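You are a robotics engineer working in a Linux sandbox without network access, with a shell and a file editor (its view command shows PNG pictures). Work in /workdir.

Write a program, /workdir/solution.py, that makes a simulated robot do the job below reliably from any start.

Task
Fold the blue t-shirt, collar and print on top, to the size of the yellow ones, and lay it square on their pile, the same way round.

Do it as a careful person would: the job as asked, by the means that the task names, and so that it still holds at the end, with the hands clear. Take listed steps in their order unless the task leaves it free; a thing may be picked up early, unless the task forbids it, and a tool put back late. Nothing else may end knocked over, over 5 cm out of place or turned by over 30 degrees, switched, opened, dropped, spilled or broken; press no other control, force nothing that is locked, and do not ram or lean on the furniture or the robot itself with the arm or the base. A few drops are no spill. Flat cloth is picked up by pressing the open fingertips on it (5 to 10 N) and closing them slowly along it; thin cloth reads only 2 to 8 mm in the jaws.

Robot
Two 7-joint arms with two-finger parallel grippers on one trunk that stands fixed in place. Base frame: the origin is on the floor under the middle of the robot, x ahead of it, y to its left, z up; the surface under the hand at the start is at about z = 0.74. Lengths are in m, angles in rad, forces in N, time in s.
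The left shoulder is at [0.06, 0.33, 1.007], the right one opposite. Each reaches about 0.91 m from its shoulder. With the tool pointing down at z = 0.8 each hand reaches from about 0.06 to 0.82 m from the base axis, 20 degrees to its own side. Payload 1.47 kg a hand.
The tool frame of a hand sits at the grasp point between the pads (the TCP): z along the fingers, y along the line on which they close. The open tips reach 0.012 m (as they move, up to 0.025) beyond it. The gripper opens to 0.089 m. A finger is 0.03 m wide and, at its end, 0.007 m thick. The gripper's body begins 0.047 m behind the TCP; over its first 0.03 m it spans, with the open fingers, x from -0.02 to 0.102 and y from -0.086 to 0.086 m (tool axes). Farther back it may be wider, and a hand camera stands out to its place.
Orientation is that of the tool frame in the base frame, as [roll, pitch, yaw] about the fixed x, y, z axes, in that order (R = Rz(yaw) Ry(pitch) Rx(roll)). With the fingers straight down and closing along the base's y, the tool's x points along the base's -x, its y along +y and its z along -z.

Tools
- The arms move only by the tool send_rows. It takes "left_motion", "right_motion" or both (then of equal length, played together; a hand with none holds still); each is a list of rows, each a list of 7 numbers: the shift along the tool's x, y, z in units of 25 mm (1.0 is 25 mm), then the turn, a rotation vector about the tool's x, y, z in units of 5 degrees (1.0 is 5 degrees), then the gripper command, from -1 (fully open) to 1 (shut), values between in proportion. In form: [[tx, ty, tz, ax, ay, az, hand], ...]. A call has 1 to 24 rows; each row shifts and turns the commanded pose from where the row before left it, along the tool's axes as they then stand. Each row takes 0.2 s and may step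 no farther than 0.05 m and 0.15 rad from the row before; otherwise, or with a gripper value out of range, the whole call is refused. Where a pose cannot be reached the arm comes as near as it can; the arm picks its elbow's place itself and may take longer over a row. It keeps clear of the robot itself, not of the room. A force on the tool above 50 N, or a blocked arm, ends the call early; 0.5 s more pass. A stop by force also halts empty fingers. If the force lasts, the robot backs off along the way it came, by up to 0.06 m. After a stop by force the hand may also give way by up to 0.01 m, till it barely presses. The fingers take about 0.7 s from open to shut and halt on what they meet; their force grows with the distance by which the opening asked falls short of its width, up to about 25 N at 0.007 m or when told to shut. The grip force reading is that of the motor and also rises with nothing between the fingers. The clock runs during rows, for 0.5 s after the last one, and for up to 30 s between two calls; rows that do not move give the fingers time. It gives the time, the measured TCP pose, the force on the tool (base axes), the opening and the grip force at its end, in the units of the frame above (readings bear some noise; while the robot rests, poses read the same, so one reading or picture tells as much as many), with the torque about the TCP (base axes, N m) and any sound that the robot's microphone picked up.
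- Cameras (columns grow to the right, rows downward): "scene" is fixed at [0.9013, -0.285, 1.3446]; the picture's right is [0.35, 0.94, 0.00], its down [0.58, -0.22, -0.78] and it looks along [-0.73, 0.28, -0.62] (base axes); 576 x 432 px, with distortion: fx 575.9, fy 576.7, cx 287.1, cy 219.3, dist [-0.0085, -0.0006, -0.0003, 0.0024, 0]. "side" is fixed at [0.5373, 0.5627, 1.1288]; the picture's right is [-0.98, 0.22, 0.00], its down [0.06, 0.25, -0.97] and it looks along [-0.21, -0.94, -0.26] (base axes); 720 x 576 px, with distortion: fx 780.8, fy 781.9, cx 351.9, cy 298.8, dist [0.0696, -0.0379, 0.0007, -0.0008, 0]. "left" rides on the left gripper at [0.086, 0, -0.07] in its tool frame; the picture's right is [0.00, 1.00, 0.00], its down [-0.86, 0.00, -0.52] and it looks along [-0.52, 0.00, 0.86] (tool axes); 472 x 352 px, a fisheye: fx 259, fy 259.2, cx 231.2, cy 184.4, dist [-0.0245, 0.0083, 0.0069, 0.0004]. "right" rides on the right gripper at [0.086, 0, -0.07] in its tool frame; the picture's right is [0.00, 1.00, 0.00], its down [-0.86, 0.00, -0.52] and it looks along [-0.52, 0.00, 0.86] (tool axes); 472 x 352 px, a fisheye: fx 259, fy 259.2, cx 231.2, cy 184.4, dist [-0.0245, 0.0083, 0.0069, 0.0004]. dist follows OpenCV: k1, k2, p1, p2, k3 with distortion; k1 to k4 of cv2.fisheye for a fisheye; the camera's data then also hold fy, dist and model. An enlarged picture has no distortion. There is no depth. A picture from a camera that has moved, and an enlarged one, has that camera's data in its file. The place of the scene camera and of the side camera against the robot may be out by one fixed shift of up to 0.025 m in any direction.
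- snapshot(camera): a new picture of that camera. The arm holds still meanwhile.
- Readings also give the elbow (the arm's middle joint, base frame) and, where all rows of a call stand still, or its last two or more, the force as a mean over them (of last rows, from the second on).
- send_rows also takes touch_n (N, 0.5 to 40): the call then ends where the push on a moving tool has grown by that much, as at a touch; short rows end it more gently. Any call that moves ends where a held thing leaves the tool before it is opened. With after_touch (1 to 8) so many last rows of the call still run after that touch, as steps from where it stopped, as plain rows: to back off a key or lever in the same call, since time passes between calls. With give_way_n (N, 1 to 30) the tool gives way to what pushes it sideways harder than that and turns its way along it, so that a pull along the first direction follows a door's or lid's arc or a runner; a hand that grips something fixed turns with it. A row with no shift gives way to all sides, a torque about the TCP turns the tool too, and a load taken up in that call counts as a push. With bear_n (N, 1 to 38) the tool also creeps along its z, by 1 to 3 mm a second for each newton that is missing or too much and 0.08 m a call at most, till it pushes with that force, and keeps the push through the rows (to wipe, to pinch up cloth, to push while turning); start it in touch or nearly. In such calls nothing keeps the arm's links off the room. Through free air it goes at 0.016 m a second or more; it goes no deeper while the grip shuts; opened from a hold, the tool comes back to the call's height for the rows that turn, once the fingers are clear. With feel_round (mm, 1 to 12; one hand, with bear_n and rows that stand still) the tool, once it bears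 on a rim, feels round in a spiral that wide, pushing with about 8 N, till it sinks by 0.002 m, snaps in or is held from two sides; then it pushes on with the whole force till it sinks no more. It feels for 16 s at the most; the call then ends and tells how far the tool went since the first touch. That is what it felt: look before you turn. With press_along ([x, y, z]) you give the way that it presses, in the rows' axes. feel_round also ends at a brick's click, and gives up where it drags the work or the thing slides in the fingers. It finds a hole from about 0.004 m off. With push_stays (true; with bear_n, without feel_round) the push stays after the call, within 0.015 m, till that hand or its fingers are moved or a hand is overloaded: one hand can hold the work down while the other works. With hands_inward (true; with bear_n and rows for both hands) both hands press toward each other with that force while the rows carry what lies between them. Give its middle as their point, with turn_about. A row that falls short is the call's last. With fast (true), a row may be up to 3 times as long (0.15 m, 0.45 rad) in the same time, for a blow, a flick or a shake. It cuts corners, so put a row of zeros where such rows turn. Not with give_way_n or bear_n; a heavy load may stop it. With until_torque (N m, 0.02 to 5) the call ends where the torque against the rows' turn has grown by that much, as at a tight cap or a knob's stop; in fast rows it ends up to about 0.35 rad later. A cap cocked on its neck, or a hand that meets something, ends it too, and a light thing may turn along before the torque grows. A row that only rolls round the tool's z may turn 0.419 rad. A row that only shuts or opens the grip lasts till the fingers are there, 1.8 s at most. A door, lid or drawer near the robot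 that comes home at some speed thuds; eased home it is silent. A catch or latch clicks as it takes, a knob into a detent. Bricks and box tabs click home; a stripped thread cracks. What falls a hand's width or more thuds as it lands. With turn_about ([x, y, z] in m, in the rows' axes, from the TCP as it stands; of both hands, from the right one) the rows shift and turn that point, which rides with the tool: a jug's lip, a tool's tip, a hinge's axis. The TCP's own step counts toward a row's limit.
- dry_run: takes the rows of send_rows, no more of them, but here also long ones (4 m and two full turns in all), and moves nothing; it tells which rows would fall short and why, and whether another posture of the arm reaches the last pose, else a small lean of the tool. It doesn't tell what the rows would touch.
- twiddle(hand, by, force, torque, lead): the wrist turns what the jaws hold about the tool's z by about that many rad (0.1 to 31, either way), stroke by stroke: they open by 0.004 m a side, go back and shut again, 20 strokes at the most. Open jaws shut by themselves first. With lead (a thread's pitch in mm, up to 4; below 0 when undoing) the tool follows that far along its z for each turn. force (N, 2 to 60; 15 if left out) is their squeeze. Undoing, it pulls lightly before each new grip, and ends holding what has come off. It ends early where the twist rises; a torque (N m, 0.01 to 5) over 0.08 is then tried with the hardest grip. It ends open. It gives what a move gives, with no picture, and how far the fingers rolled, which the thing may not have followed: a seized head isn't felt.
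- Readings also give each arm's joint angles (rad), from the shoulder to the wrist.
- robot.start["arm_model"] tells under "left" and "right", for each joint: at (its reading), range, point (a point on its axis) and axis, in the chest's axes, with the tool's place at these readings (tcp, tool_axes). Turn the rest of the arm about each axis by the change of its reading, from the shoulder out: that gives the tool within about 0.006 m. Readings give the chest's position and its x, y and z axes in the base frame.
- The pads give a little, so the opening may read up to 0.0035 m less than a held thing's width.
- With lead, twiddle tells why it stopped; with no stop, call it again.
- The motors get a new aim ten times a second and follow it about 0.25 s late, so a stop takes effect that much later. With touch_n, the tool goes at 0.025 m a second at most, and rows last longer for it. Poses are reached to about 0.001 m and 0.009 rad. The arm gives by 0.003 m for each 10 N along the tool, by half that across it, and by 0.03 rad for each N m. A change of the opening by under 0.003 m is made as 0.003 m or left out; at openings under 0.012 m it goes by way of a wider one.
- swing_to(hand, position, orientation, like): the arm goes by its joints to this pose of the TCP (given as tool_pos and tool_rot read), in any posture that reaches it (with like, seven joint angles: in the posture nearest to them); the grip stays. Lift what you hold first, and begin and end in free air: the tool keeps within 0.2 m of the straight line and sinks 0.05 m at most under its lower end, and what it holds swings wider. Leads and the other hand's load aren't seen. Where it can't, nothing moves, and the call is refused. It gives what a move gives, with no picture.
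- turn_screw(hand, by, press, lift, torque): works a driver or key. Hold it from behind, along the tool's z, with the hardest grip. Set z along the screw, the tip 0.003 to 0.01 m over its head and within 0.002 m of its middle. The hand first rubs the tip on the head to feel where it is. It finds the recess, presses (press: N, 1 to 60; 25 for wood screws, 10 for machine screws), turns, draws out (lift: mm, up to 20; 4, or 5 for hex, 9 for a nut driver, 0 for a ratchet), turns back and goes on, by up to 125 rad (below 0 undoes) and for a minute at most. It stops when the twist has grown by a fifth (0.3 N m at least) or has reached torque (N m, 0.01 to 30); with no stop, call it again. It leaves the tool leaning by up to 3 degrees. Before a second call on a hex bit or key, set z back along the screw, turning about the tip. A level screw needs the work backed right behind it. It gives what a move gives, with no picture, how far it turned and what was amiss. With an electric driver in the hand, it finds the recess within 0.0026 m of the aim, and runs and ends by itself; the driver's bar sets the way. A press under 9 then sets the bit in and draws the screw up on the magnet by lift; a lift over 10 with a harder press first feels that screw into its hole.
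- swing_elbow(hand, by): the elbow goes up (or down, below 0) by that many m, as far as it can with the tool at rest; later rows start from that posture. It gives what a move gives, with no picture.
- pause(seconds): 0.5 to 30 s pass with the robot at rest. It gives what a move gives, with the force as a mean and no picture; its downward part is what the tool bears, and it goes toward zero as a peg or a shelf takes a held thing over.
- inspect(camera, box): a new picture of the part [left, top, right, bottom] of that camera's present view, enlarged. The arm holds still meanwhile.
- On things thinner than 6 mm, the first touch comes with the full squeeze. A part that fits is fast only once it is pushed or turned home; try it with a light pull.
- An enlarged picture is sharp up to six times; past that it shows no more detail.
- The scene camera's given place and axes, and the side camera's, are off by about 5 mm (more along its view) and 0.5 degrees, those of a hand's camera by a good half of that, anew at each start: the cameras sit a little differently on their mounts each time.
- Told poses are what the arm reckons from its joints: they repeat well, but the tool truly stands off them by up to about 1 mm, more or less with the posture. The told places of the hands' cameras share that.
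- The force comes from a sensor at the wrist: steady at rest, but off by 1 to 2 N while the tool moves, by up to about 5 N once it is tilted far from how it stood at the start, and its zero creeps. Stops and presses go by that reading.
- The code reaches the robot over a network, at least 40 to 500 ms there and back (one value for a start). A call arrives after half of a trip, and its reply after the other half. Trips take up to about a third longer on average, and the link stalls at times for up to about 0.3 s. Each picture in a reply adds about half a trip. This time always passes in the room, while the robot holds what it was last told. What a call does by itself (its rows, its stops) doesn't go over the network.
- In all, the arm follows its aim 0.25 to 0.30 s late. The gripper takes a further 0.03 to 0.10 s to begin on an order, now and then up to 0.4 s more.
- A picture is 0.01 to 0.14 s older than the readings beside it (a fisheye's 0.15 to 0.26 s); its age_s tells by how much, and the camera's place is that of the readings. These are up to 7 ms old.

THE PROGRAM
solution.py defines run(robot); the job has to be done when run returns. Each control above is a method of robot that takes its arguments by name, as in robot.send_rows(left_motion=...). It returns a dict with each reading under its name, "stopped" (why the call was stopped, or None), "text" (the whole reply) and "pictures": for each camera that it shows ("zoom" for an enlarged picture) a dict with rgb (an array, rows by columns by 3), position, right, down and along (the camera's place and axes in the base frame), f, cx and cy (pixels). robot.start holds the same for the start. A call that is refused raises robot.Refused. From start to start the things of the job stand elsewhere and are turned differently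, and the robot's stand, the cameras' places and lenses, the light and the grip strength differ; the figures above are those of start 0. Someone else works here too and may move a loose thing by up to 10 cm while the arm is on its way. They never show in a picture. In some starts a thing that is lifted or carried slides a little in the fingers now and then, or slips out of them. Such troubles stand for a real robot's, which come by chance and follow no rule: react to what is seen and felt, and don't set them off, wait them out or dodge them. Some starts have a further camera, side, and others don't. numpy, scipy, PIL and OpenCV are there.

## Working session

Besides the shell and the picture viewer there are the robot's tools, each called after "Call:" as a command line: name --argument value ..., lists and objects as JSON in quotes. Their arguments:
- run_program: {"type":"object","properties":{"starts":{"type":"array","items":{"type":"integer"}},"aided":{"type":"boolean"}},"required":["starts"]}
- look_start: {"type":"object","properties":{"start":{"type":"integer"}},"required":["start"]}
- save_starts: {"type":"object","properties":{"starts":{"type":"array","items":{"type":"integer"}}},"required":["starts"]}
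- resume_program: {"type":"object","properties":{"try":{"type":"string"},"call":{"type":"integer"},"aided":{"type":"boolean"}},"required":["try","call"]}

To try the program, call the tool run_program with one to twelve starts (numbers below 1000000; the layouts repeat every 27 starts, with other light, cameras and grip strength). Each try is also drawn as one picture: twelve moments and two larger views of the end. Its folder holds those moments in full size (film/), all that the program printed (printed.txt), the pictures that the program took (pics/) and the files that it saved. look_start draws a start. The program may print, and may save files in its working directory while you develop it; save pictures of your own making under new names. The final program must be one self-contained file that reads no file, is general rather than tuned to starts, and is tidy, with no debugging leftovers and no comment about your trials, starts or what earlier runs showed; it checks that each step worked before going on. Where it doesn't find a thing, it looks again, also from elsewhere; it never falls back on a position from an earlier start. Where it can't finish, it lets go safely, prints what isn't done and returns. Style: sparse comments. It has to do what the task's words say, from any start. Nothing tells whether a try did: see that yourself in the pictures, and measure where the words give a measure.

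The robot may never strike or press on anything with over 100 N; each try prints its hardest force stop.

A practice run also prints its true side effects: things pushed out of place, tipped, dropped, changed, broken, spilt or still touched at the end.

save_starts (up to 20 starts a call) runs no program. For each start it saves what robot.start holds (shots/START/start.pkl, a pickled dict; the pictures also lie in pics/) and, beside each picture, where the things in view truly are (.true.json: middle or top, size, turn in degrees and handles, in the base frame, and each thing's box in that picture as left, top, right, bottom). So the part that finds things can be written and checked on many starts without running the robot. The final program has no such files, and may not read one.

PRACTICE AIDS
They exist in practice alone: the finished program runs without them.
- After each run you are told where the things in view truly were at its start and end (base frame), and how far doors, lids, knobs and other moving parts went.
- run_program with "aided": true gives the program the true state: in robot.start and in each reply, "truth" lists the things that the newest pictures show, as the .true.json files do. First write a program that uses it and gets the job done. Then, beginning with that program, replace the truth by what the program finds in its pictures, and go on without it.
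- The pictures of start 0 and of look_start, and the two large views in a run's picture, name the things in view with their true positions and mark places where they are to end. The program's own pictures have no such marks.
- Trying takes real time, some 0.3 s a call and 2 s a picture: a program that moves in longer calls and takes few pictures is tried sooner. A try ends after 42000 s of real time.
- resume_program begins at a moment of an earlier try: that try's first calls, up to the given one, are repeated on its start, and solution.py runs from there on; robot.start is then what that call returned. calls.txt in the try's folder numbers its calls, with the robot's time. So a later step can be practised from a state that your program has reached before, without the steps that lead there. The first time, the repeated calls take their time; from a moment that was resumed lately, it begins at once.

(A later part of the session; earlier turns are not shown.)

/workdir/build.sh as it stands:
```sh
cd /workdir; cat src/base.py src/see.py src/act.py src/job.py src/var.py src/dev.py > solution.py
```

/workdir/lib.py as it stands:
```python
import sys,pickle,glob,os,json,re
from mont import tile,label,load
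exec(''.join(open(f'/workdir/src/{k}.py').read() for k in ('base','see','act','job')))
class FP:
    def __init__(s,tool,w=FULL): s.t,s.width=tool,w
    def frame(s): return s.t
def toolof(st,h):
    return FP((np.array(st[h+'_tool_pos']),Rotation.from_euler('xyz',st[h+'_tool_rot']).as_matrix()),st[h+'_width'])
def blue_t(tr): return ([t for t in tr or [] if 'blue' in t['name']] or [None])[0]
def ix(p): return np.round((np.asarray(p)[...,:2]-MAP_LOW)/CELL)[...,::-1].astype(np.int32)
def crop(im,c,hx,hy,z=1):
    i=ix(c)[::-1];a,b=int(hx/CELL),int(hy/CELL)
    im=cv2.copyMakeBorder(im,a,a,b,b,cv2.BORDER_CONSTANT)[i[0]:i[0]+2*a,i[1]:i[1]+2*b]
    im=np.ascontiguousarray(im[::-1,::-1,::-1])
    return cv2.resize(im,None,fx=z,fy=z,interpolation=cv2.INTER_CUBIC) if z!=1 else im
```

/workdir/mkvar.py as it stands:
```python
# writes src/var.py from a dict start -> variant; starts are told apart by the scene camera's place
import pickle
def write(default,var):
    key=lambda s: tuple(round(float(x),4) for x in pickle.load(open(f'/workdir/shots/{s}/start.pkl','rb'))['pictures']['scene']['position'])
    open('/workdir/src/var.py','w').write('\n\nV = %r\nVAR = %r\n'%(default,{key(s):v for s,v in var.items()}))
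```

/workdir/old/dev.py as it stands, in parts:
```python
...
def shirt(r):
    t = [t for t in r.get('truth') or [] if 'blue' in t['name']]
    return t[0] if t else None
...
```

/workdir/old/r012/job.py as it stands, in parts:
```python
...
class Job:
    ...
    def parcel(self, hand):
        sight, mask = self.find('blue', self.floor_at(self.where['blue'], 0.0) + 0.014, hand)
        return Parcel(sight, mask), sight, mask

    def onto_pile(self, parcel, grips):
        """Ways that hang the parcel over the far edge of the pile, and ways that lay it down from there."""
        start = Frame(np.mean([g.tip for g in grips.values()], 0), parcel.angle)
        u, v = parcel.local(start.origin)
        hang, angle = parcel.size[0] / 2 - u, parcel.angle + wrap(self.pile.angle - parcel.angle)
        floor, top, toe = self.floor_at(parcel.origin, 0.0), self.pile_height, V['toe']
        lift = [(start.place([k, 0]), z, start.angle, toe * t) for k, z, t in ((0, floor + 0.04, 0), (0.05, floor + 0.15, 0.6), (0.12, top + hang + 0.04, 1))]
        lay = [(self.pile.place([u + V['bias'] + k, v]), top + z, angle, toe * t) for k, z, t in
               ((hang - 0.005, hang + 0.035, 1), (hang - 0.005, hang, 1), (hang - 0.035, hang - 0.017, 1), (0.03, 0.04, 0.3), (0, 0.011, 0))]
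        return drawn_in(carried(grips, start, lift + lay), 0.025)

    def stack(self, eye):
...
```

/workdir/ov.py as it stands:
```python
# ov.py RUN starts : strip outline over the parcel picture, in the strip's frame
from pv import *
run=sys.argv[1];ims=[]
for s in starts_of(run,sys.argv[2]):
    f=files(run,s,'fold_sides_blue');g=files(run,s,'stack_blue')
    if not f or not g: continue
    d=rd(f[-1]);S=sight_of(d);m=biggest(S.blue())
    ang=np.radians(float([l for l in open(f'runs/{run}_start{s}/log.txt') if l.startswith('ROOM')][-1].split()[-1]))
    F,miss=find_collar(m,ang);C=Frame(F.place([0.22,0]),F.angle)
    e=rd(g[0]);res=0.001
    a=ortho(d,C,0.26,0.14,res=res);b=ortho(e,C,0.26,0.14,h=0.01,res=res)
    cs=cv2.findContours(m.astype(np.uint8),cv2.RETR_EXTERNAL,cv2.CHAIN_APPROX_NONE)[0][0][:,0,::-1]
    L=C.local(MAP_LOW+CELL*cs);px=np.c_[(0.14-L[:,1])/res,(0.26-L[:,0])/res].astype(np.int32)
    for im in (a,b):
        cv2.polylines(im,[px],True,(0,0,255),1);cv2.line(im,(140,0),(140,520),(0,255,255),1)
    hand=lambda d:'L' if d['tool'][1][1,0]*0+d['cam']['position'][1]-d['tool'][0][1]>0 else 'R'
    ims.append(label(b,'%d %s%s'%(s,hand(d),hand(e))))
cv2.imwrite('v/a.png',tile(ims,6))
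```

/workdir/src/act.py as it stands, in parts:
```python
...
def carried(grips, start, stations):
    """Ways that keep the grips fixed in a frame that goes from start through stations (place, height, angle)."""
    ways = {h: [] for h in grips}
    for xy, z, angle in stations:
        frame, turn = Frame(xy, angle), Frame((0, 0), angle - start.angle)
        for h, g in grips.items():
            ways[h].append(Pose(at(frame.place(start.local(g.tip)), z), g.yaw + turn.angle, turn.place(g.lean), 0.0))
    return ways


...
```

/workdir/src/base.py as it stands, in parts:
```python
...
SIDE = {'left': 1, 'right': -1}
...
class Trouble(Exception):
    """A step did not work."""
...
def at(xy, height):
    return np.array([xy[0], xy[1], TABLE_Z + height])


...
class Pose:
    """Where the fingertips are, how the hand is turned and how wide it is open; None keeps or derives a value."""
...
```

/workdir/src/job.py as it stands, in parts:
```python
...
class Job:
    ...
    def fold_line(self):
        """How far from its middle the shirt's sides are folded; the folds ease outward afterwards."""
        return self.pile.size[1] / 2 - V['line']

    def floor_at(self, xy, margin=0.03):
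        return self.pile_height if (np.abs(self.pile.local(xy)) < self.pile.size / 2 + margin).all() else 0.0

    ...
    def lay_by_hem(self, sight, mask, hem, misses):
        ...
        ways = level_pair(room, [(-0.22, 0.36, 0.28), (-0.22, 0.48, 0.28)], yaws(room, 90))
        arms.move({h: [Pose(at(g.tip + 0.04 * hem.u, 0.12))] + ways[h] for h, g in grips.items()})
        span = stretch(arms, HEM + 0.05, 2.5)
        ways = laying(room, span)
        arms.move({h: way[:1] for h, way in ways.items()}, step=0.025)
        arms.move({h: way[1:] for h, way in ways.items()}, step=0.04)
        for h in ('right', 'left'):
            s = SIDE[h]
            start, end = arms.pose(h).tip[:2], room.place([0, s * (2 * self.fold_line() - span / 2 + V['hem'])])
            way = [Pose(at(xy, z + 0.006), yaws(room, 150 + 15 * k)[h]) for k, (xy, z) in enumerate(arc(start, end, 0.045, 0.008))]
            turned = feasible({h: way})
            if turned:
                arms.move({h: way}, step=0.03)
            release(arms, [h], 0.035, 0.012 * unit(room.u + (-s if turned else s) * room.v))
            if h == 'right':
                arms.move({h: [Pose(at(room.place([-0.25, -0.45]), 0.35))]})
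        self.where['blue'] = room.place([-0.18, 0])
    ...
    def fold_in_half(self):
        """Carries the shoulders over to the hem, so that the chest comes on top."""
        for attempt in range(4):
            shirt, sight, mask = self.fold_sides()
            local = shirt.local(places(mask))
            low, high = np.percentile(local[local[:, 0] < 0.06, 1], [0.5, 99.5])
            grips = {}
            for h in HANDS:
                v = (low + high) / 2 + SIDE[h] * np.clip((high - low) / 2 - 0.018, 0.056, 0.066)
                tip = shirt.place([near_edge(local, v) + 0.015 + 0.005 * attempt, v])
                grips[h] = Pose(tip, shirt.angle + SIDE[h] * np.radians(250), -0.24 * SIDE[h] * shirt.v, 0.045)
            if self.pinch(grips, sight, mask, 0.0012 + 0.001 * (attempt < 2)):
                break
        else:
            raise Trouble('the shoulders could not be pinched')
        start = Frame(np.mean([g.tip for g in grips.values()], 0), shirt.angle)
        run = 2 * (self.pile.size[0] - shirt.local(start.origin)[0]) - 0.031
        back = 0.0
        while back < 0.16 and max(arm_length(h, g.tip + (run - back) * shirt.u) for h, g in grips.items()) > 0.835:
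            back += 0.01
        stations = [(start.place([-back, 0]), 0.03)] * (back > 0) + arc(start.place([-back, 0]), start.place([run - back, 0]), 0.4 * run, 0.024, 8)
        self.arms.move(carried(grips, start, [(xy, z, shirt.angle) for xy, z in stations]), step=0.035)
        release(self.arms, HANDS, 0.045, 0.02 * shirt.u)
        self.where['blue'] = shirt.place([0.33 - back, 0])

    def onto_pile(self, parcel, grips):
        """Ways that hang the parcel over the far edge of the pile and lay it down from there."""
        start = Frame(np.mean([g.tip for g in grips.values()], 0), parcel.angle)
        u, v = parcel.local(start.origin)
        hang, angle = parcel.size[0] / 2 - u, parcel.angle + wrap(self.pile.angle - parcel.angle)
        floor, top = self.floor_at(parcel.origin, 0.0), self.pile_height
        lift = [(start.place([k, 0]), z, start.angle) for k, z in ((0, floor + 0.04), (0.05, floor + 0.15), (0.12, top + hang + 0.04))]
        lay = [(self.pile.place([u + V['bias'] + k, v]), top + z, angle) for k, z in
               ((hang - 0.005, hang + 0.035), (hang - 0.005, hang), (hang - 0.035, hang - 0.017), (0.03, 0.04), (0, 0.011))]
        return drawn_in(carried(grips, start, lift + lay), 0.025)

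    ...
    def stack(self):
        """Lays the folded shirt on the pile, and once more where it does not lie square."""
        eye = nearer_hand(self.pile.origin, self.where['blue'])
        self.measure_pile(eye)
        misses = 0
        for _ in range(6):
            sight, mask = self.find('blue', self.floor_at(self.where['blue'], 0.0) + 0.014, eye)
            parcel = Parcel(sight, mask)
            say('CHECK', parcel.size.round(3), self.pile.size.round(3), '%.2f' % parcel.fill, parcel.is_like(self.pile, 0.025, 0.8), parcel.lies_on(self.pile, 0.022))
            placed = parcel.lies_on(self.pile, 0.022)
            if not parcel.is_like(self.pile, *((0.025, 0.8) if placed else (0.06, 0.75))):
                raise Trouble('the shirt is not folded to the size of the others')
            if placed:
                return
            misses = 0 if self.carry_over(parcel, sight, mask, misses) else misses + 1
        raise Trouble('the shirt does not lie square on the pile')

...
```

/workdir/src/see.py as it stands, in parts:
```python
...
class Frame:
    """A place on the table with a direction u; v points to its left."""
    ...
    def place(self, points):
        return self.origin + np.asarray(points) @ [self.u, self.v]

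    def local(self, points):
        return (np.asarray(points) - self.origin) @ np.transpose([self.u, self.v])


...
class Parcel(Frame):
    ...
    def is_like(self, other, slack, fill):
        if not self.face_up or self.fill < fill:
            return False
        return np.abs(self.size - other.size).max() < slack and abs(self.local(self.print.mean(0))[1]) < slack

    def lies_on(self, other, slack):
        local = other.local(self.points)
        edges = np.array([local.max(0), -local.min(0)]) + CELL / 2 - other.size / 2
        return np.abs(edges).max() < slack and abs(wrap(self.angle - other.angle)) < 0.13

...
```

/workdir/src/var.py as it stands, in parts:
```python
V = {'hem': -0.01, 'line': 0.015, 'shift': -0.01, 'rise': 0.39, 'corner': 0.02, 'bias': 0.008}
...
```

```bash
cd /workdir
python - <<'E'
def sub(f,a,b):
    s=open(f).read();assert s.count(a)==1,(f,a,s.count(a));open(f,'w').write(s.replace(a,b))
sub('src/act.py',"""    for xy, z, angle in stations:
        frame, turn = Frame(xy, angle), Frame((0, 0), angle - start.angle)
        for h, g in grips.items():
            ways[h].append(Pose(at(frame.place(start.local(g.tip)), z), g.yaw + turn.angle, turn.place(g.lean), 0.0))
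""","""    for xy, z, angle, toe in stations:
        frame, turn = Frame(xy, angle), Frame((0, 0), angle - start.angle)
        for h, g in grips.items():
            lean = turn.place(g.lean) - toe * SIDE[h] * frame.v * (len(grips) - 1)
            ways[h].append(Pose(at(frame.place(start.local(g.tip)), z), g.yaw + turn.angle, lean, 0.0))
""")
j='src/job.py'
sub(j,"[(xy, z, shirt.angle) for xy, z in stations]","[(xy, z, shirt.angle, 0.0) for xy, z in stations]")
sub(j,"""        floor, top = self.floor_at(parcel.origin, 0.0), self.pile_height
        lift = [(start.place([k, 0]), z, start.angle) for k, z in ((0, floor + 0.04), (0.05, floor + 0.15), (0.12, top + hang + 0.04))]
        lay = [(self.pile.place([u + V['bias'] + k, v]), top + z, angle) for k, z in
               ((hang - 0.005, hang + 0.035), (hang - 0.005, hang), (hang - 0.035, hang - 0.017), (0.03, 0.04), (0, 0.011))]
""","""        floor, top, toe = self.floor_at(parcel.origin, 0.0), self.pile_height, V['toe']
        lift = [(start.place([k, 0]), z, start.angle, toe * t) for k, z, t in
                ((0, floor + 0.04, 0), (0.05, floor + 0.15, 0.8), (0.12, top + hang + 0.04, 1))]
        lay = [(self.pile.place([u + V['bias'] + k, v]), top + z, angle, toe * t) for k, z, t in
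               ((hang - 0.005, hang + 0.035, 1), (hang - 0.005, hang, 1), (hang - 0.035, hang - 0.017, 1), (0.03, 0.04, 0.3), (0, 0.011, 0))]
""")
sub(j,"room.place([0, s * (2 * self.fold_line() - span / 2 + V['hem'])])","room.place([0, s * V['hem']])")
sub(j,"- 0.031\n","- 0.018\n")
sub(j,"""            placed = parcel.lies_on(self.pile, 0.022)
            if not parcel.is_like(self.pile, *((0.025, 0.8) if placed else (0.06, 0.75))):
                raise Trouble('the shirt is not folded to the size of the others')
            if placed:
                return
""","""            laid = self.floor_at(parcel.origin, 0.0) > 0
            if not parcel.is_like(self.pile, *((0.025, 0.8) if laid else (0.06, 0.75))):
                raise Trouble('the shirt is not folded to the size of the others')
            if parcel.lies_on(self.pile, 0.025):
                return
""")
import mkvar
F1=dict(line=.019,shift=-.032,hem=.025);F2=dict(line=.024,shift=-.02,hem=.012)
H1=dict(corner=.06,toe=0.);H2=dict(corner=.02,toe=.3);H3=dict(corner=.06,toe=.3)
S=[84,94,97,99,105,106,82,87,89,100,85,91]
var={s:{**(F1,F2)[k%2],**(H1,H2,H3)[k//2%3]} for k,s in enumerate(S)}
print(var)
mkvar.write(dict(hem=0.02,line=0.02,shift=-0.025,rise=0.39,corner=0.06,bias=0.008,toe=0.3),var)
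E
sh build.sh && timeout 550 python fake5.py 1 3 7 19 20 21 25 15
```

```text
{84: {'line': 0.019, 'shift': -0.032, 'hem': 0.025, 'corner': 0.06, 'toe': 0.0}, 94: {'line': 0.024, 'shift': -0.02, 'hem': 0.012, 'corner': 0.06, 'toe': 0.0}, 97: {'line': 0.019, 'shift': -0.032, 'hem': 0.025, 'corner': 0.02, 'toe': 0.3}, 99: {'line': 0.024, 'shift': -0.02, 'hem': 0.012, 'corner': 0.02, 'toe': 0.3}, 105: {'line': 0.019, 'shift': -0.032, 'hem': 0.025, 'corner': 0.06, 'toe': 0.3}, 106: {'line': 0.024, 'shift': -0.02, 'hem': 0.012, 'corner': 0.06, 'toe': 0.3}, 82: {'line': 0.019, 'shift': -0.032, 'hem': 0.025, 'corner': 0.06, 'toe': 0.0}, 87: {'line': 0.024, 'shift': -0.02, 'hem': 0.012, 'corner': 0.06, 'toe': 0.0}, 89: {'line': 0.019, 'shift': -0.032, 'hem': 0.025, 'corner': 0.02, 'toe': 0.3}, 100: {'line': 0.024, 'shift': -0.02, 'hem': 0.012, 'corner': 0.02, 'toe': 0.3}, 85: {'line': 0.019, 'shift': -0.032, 'hem': 0.025, 'corner': 0.06, 'toe': 0.3}, 91: {'line': 0.024, 'shift': -0.02, 'hem': 0.012, 'corner': 0.06, 'toe': 0.3}}
1 room 0.64 -0.11   0 e0.072 p0.050 l0.0r0.0/24 room 0.76 -0.06   5 e0.071 p0.029 l0.0r0.0/116 r0.0 r0.0 l0.2r0.2/69 l0.2r0.2/47 {'over r lean': 1.0}
3 room 0.55 -0.26   0 e0.080 p0.049 l0.0r0.0/25 room 0.66 -0.20   5 e0.069 p0.043 l0.0r0.0/109 r0.0 r0.0 l0.2r0.2/69 l0.2r0.2/47 
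7 room 0.75 -0.33  10 e0.059 p0.035 l0.1r0.0/31 room 0.81 -0.20  25 e0.047 p0.019 l0.0r0.0/104 r0.0 r0.0 l0.2r0.2/62 l0.3r0.2/61 
19 room 0.57 0.00   0 e0.084 p0.254 l0.0r0.0/60 room 0.67 0.01   0 e0.064 p0.224 l0.0r0.0/116 r0.0 l0.0 l0.2r0.2/69 l0.2r0.2/47 {'over r lean': 1.4}
20 room 0.69 0.00   0 e0.074 p0.053 l0.0r0.0/61 room 0.80 0.00   0 e0.064 p0.093 l0.0r0.0/116 r0.0 l0.0 l0.2r0.2/69 l0.2r0.2/47 {'over r lean': 1.4}
21 room 0.65 0.00   0 e0.132 p0.042 l0.0r0.0/25 room 0.71 0.00   0 e0.072 p0.085 l0.0r0.0/116 r0.0 l0.0 l0.2r0.2/69 l0.2r0.2/47 {'over r lean': 0.9}
25 room 0.73 -0.17   0 e0.072 p0.049 l0.0r0.0/59 room 0.83 -0.07   5 e0.051 p0.033 l0.0r0.0/116 r0.0 r0.0 l0.2r0.2/69 l0.2r0.2/47 
15 room 0.59 -0.38   0 e0.070 p0.048 l0.0r0.0/25 room 0.73 -0.29  20 e0.102 p0.037 l0.0r0.0/101 r0.0 r0.0 l0.2r0.2/51 l0.4r0.2/65 
```

Call:
run_program --starts '[84,94,97,99,105,106,82,87,89,100,85,91]' --aided true

```text
start 84: the program ran to its end; ended at 237 s after 114 calls; force stops 0; side effects: none; picture: runs/015_start84/film.png
truly, at the start (base frame, m): blue t-shirt middle [0.47, -0.143, 0.772], its own corners (two of the hem, then the upper outer ends) [[0.392, -0.131, 0.741], [0.464, -0.138, 0.741], [0.497, -0.25, 0.741], [0.433, -0.056, 0.741]], the middle of its top edge [0.547, -0.184, 0.745], 21% lying open; folded yellow t-shirt middle [0.552, 0.112, 0.771], turned -88.0 degrees; folded yellow t-shirt middle [0.562, 0.117, 0.75], turned -91.0 degrees
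truly, at the end (base frame, m): blue t-shirt middle [0.537, 0.12, 0.798], its own corners (two of the hem, then the upper outer ends) [[0.604, 0.148, 0.785], [0.599, 0.083, 0.785], [0.589, 0.169, 0.816], [0.522, 0.157, 0.803]], the middle of its top edge [0.658, 0.113, 0.783], 25% lying open

start 94: the program ran to its end; ended at 264 s after 112 calls; force stops 0; side effects: none; picture: runs/015_start94/film.png
truly, at the start (base frame, m): blue t-shirt middle [0.573, -0.076, 0.772], its own corners (two of the hem, then the upper outer ends) [[0.496, -0.096, 0.741], [0.566, -0.074, 0.741], [0.641, -0.163, 0.741], [0.504, -0.012, 0.741]], the middle of its top edge [0.66, -0.081, 0.745], 20% lying open; folded yellow t-shirt middle [0.509, 0.165, 0.771], turned -88.0 degrees; folded yellow t-shirt middle [0.519, 0.17, 0.75], turned -90.0 degrees
truly, at the end (base frame, m): blue t-shirt middle [0.494, 0.163, 0.794], its own corners (two of the hem, then the upper outer ends) [[0.558, 0.17, 0.788], [0.548, 0.134, 0.79], [0.545, 0.168, 0.799], [0.525, 0.15, 0.79]], the middle of its top edge [0.614, 0.167, 0.783], 30% lying open
in stack
    raise Trouble('the shirt is not folded to the size of the others')
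<run_path>.Trouble: the shirt is not folded to the size of the others

start 97: the program ran to its end; ended at 236 s after 117 calls; force stops 0; side effects: none; picture: runs/015_start97/film.png
truly, at the start (base frame, m): blue t-shirt middle [0.556, -0.053, 0.772], its own corners (two of the hem, then the upper outer ends) [[0.485, -0.089, 0.741], [0.548, -0.052, 0.741], [0.641, -0.123, 0.741], [0.474, -0.005, 0.741]], the middle of its top edge [0.642, -0.04, 0.745], 21% lying open; folded yellow t-shirt middle [0.568, 0.178, 0.771], turned -80.0 degrees; folded yellow t-shirt middle [0.579, 0.19, 0.75], turned -82.0 degrees
truly, at the end (base frame, m): blue t-shirt middle [0.551, 0.179, 0.797], its own corners (two of the hem, then the upper outer ends) [[0.588, 0.182, 0.791], [0.584, 0.16, 0.787], [0.592, 0.235, 0.804], [0.607, 0.169, 0.788]], the middle of its top edge [0.674, 0.202, 0.784], 28% lying open

start 99: the program ran to its end; ended at 277 s after 115 calls; force stops 0; side effects: none; picture: runs/015_start99/film.png
truly, at the start (base frame, m): blue t-shirt middle [0.501, -0.103, 0.772], its own corners (two of the hem, then the upper outer ends) [[0.422, -0.111, 0.741], [0.494, -0.1, 0.741], [0.554, -0.2, 0.741], [0.443, -0.028, 0.741]], the middle of its top edge [0.585, -0.123, 0.745], 21% lying open; folded yellow t-shirt middle [0.527, 0.181, 0.771], turned -104.0 degrees; folded yellow t-shirt middle [0.536, 0.18, 0.75], turned -106.0 degrees
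truly, at the end (base frame, m): blue t-shirt middle [0.508, 0.19, 0.794], its own corners (two of the hem, then the upper outer ends) [[0.549, 0.17, 0.788], [0.549, 0.141, 0.79], [0.546, 0.233, 0.803], [0.539, 0.185, 0.795]], the middle of its top edge [0.633, 0.16, 0.783], 30% lying open

start 105: the program ran to its end; ended at 245 s after 119 calls; force stops 0; side effects: none; picture: runs/015_start105/film.png
truly, at the start (base frame, m): blue t-shirt middle [0.631, -0.028, 0.772], its own corners (two of the hem, then the upper outer ends) [[0.552, -0.02, 0.741], [0.625, -0.023, 0.741], [0.665, -0.133, 0.741], [0.589, 0.056, 0.741]], the middle of its top edge [0.711, -0.063, 0.745], 20% lying open; folded yellow t-shirt middle [0.467, 0.254, 0.771], turned -88.0 degrees; folded yellow t-shirt middle [0.477, 0.259, 0.75], turned -90.0 degrees
truly, at the end (base frame, m): blue t-shirt middle [0.45, 0.258, 0.798], its own corners (two of the hem, then the upper outer ends) [[0.516, 0.259, 0.79], [0.5, 0.235, 0.79], [0.478, 0.324, 0.803], [0.459, 0.281, 0.801]], the middle of its top edge [0.559, 0.245, 0.783], 24% lying open

start 106: the program ran to its end; ended at 243 s after 117 calls; force stops 0; side effects: none; picture: runs/015_start106/film.png
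truly, at the start (base frame, m): blue t-shirt middle [0.604, -0.038, 0.772], its own corners (two of the hem, then the upper outer ends) [[0.525, -0.034, 0.741], [0.598, -0.033, 0.741], [0.642, -0.141, 0.741], [0.558, 0.045, 0.741]], the middle of its top edge [0.685, -0.07, 0.745], 20% lying open; folded yellow t-shirt middle [0.625, 0.233, 0.771], turned -113.0 degrees; folded yellow t-shirt middle [0.634, 0.238, 0.75], turned -116.0 degrees
truly, at the end (base frame, m): blue t-shirt middle [0.614, 0.25, 0.796], its own corners (two of the hem, then the upper outer ends) [[0.663, 0.228, 0.802], [0.658, 0.188, 0.787], [0.662, 0.292, 0.802], [0.652, 0.282, 0.797]], the middle of its top edge [0.725, 0.2, 0.783], 27% lying open

start 82: the program ran to its end; ended at 267 s after 118 calls; force stops 0; side effects: none; picture: runs/015_start82/film.png
truly, at the start (base frame, m): blue t-shirt middle [0.587, -0.058, 0.772], its own corners (two of the hem, then the upper outer ends) [[0.509, -0.073, 0.741], [0.58, -0.055, 0.741], [0.649, -0.149, 0.741], [0.522, 0.011, 0.741]], the middle of its top edge [0.673, -0.07, 0.745], 21% lying open; folded yellow t-shirt middle [0.61, 0.265, 0.771], turned -80.0 degrees
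truly, at the end (base frame, m): blue t-shirt middle [0.599, 0.268, 0.796], its own corners (two of the hem, then the upper outer ends) [[0.657, 0.28, 0.787], [0.672, 0.208, 0.787], [0.652, 0.302, 0.808], [0.641, 0.287, 0.799]], the middle of its top edge [0.713, 0.281, 0.783], 29% lying open
in stack
    raise Trouble('the shirt is not folded to the size of the others')
<run_path>.Trouble: the shirt is not folded to the size of the others

start 87: the program ran to its end; ended at 247 s after 120 calls; force stops 0; side effects: none; picture: runs/015_start87/film.png
truly, at the start (base frame, m): blue t-shirt middle [0.46, -0.067, 0.772], its own corners (two of the hem, then the upper outer ends) [[0.383, -0.049, 0.741], [0.455, -0.062, 0.741], [0.481, -0.175, 0.741], [0.429, 0.022, 0.741]], the middle of its top edge [0.535, -0.112, 0.745], 21% lying open; folded yellow t-shirt middle [0.428, 0.229, 0.771], turned -114.0 degrees; folded yellow t-shirt middle [0.437, 0.234, 0.75], turned -117.0 degrees
truly, at the end (base frame, m): blue t-shirt middle [0.418, 0.24, 0.797], its own corners (two of the hem, then the upper outer ends) [[0.471, 0.218, 0.786], [0.464, 0.194, 0.788], [0.47, 0.252, 0.807], [0.422, 0.301, 0.801]], the middle of its top edge [0.53, 0.191, 0.783], 29% lying open

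start 89: the program ran to its end; ended at 272 s after 127 calls; force stops 0; side effects: none; picture: runs/015_start89/film.png
truly, at the start (base frame, m): blue t-shirt middle [0.483, -0.007, 0.772], its own corners (two of the hem, then the upper outer ends) [[0.405, -0.016, 0.741], [0.476, -0.003, 0.741], [0.539, -0.102, 0.741], [0.424, 0.067, 0.741]], the middle of its top edge [0.568, -0.024, 0.745], 20% lying open; folded yellow t-shirt middle [0.496, 0.293, 0.771], turned -72.0 degrees; folded yellow t-shirt middle [0.505, 0.304, 0.75], turned -74.0 degrees
truly, at the end (base frame, m): blue t-shirt middle [0.485, 0.297, 0.797], its own corners (two of the hem, then the upper outer ends) [[0.532, 0.318, 0.793], [0.566, 0.259, 0.79], [0.531, 0.331, 0.81], [0.508, 0.3, 0.802]], the middle of its top edge [0.588, 0.333, 0.783], 29% lying open

start 100: the program ran to its end; ended at 319 s after 125 calls; force stops 0; side effects: none; picture: runs/015_start100/film.png
truly, at the start (base frame, m): blue t-shirt middle [0.42, 0.319, 0.772], its own corners (two of the hem, then the upper outer ends) [[0.342, 0.303, 0.741], [0.413, 0.321, 0.741], [0.482, 0.228, 0.741], [0.355, 0.387, 0.741]], the middle of its top edge [0.506, 0.307, 0.745], 20% lying open; folded yellow t-shirt middle [0.36, 0.548, 0.771], turned -81.0 degrees; folded yellow t-shirt middle [0.371, 0.559, 0.75], turned -84.0 degrees
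truly, at the end (base frame, m): blue t-shirt middle [0.349, 0.554, 0.795], its own corners (two of the hem, then the upper outer ends) [[0.397, 0.56, 0.792], [0.396, 0.537, 0.786], [0.374, 0.61, 0.807], [0.399, 0.533, 0.8]], the middle of its top edge [0.476, 0.566, 0.784], 29% lying open; folded yellow t-shirt middle [0.36, 0.548, 0.771], turned -81.0 degrees; folded yellow t-shirt middle [0.371, 0.559, 0.75], turned -84.0 degrees

start 85: the program ran to its end; ended at 235 s after 114 calls; force stops 0; side effects: none; picture: runs/015_start85/film.png
truly, at the start (base frame, m): blue t-shirt middle [0.515, -0.133, 0.772], its own corners (two of the hem, then the upper outer ends) [[0.444, -0.169, 0.741], [0.507, -0.132, 0.741], [0.6, -0.204, 0.741], [0.434, -0.085, 0.741]], the middle of its top edge [0.601, -0.12, 0.745], 21% lying open; folded yellow t-shirt middle [0.558, 0.152, 0.771], turned -88.0 degrees; folded yellow t-shirt middle [0.568, 0.156, 0.75], turned -91.0 degrees
truly, at the end (base frame, m): blue t-shirt middle [0.549, 0.156, 0.798], its own corners (two of the hem, then the upper outer ends) [[0.601, 0.141, 0.784], [0.605, 0.128, 0.786], [0.578, 0.201, 0.812], [0.588, 0.122, 0.805]], the middle of its top edge [0.659, 0.154, 0.783], 26% lying open

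start 91: the program ran to its end; ended at 287 s after 111 calls; force stops 0; side effects: none; picture: runs/015_start91/film.png
truly, at the start (base frame, m): blue t-shirt middle [0.574, -0.045, 0.772], its own corners (two of the hem, then the upper outer ends) [[0.497, -0.066, 0.741], [0.567, -0.043, 0.741], [0.643, -0.131, 0.741], [0.504, 0.019, 0.741]], the middle of its top edge [0.661, -0.05, 0.745], 20% lying open; folded yellow t-shirt middle [0.558, 0.194, 0.771], turned -109.0 degrees; folded yellow t-shirt middle [0.567, 0.196, 0.75], turned -112.0 degrees
truly, at the end (base frame, m): blue t-shirt middle [0.539, 0.208, 0.797], its own corners (two of the hem, then the upper outer ends) [[0.593, 0.205, 0.786], [0.584, 0.183, 0.796], [0.588, 0.241, 0.817], [0.595, 0.242, 0.804]], the middle of its top edge [0.641, 0.162, 0.783], 28% lying open
```

```bash
cd /workdir && S=84,82,94,87,97,89,99,100,105,85,106,91 && python ms.py 015 $S && python pv.py 015 $S stack_blue -1 0.16 0.16 4 0.0008 && cp v/a.png v/fin.png && python pv.py 015 $S stack_blue 0 0.16 0.16 4 0.001 && cp v/a.png v/par.png && python pv.py 015 $S fold_sides_blue -1 0.26 0.14 6 0.001 && cp v/a.png v/strip.png; grep -H "PINCH" runs/015_start*/log.txt | grep False | cut -c1-170
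```

```text
    84( 3) strip 145 156 149 147 138 124 | parcel 228x173 f0.89 151 172 162 | final 225x181 f0.90 a  0 180 180 158 out far -1 near  0 left  2 right -9
    82( 1) strip 157 159 158 154 149 135 | parcel 230x188 f0.89 164 186 181 | final 222x216 f0.85 a  0 198 205 181 out far -3 near -1 left  8 right 19
    94(13) strip 159 171 167 168 161 140 | parcel 233x191 f0.91 174 190 182 | final 229x217 f0.87 a -2 217 209 185 out far -2 near  5 left 11 right 17
    87( 6) strip 143 155 159 155 145 129 | parcel 218x188 f0.85 160 176 186 | final 224x201 f0.88 a  2 192 198 190 out far -5 near -1 left 14 right  1
    97(16) strip 140 149 151 150 143 124 | parcel 242x171 f0.90 147 170 168 | final 238x188 f0.89 a  5 184 187 167 out far 10 near  2 left 13 right -7
    89( 8) strip 158 167 167 166 161 150 | parcel 229x189 f0.89 166 176 184 | final 222x215 f0.88 a -2 214 201 180 out far-11 near  6 left 17 right 10
    99(18) strip 151 165 171 171 166 143 | parcel 234x191 f0.87 159 177 191 | final 233x201 f0.90 a  0 185 196 196 out far -1 near  6 left 11 right  1
   100(19) strip 146 158 162 162 160 138 | parcel 234x185 f0.86 154 167 181 | final 233x194 f0.90 a  0 180 190 188 out far  7 near -2 left 10 right -5
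   105(24) strip 138 150 149 147 142 123 | parcel 213x169 f0.91 154 162 167 | final 218x177 f0.91 a -2 177 177 163 out far-20 near  8 left  0 right -7
    85( 4) strip 153 170 168 166 161 147 | parcel 217x189 f0.87 167 187 183 | final 211x198 f0.89 a  0 184 198 178 out far-12 near -4 left  6 right  2
   106(25) strip 141 151 162 165 164 142 | parcel 231x180 f0.87 148 174 178 | final 226x191 f0.89 a  3 178 189 182 out far  1 near -2 left  9 right -2
    91(10) strip 147 159 163 164 165 143 | parcel 245x185 f0.86 156 171 182 | final 235x189 f0.89 a  2 174 185 188 out far -2 near 10 left  8 right -7
runs/015_start89/log.txt:PINCH carry_over False {'l': ([0.492, 0.018], 257, [0.01, -0.24], 0.0504), 'r': ([0.5, -0.126], -253, [-0.01, 0.24], 0.05)} gap 0.077
```

View /workdir/v/fin.png

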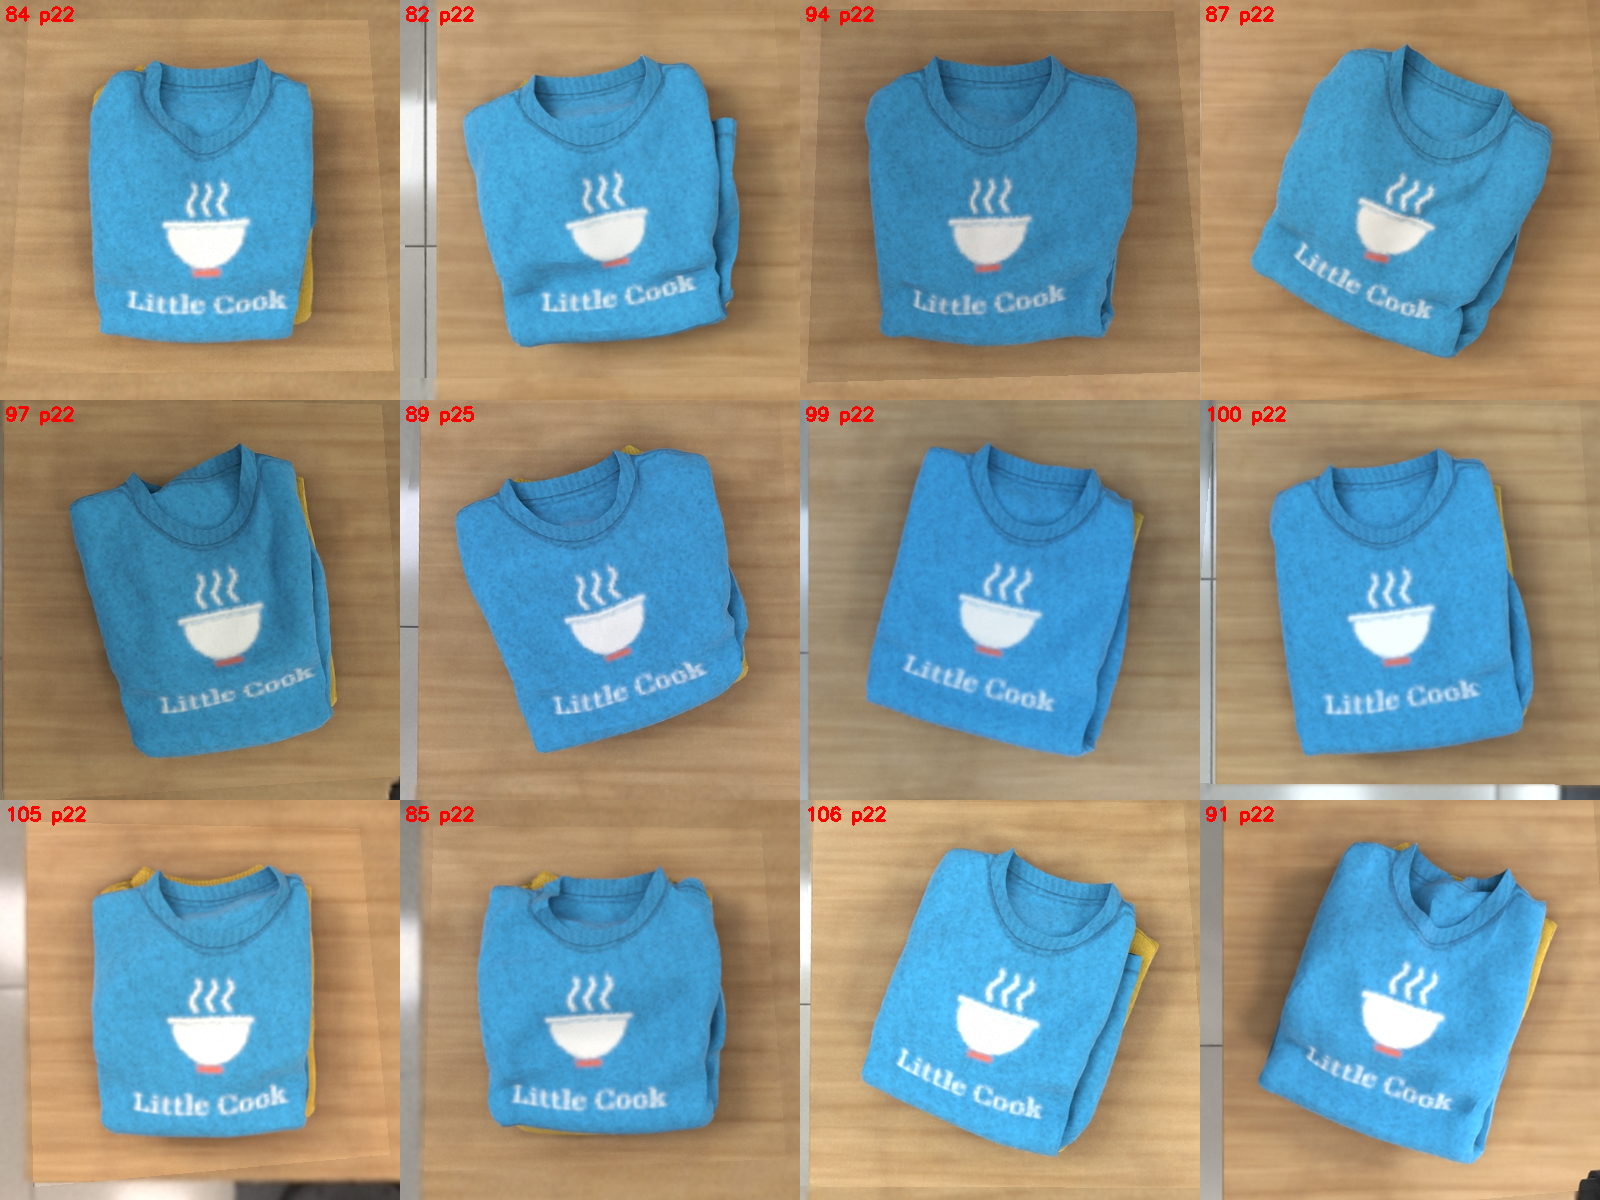

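```bash
cd /workdir && python ov.py 015 84,82,97,89,105,85,94,87,99,100,106,91 && cp v/a.png v/ov.png && python pv.py 015 84,82,97,89,105,85,94,87,99,100,106,91 fold_sides_blue -1 0.25 0.14 6 0.001 && cp v/a.png v/strip.png && python pv.py 015 84,82,97,89,105,85,94,87,99,100,106,91 fold_sides_blue 0 0.25 0.26 4 0.0013
```

```text
(no output)
```

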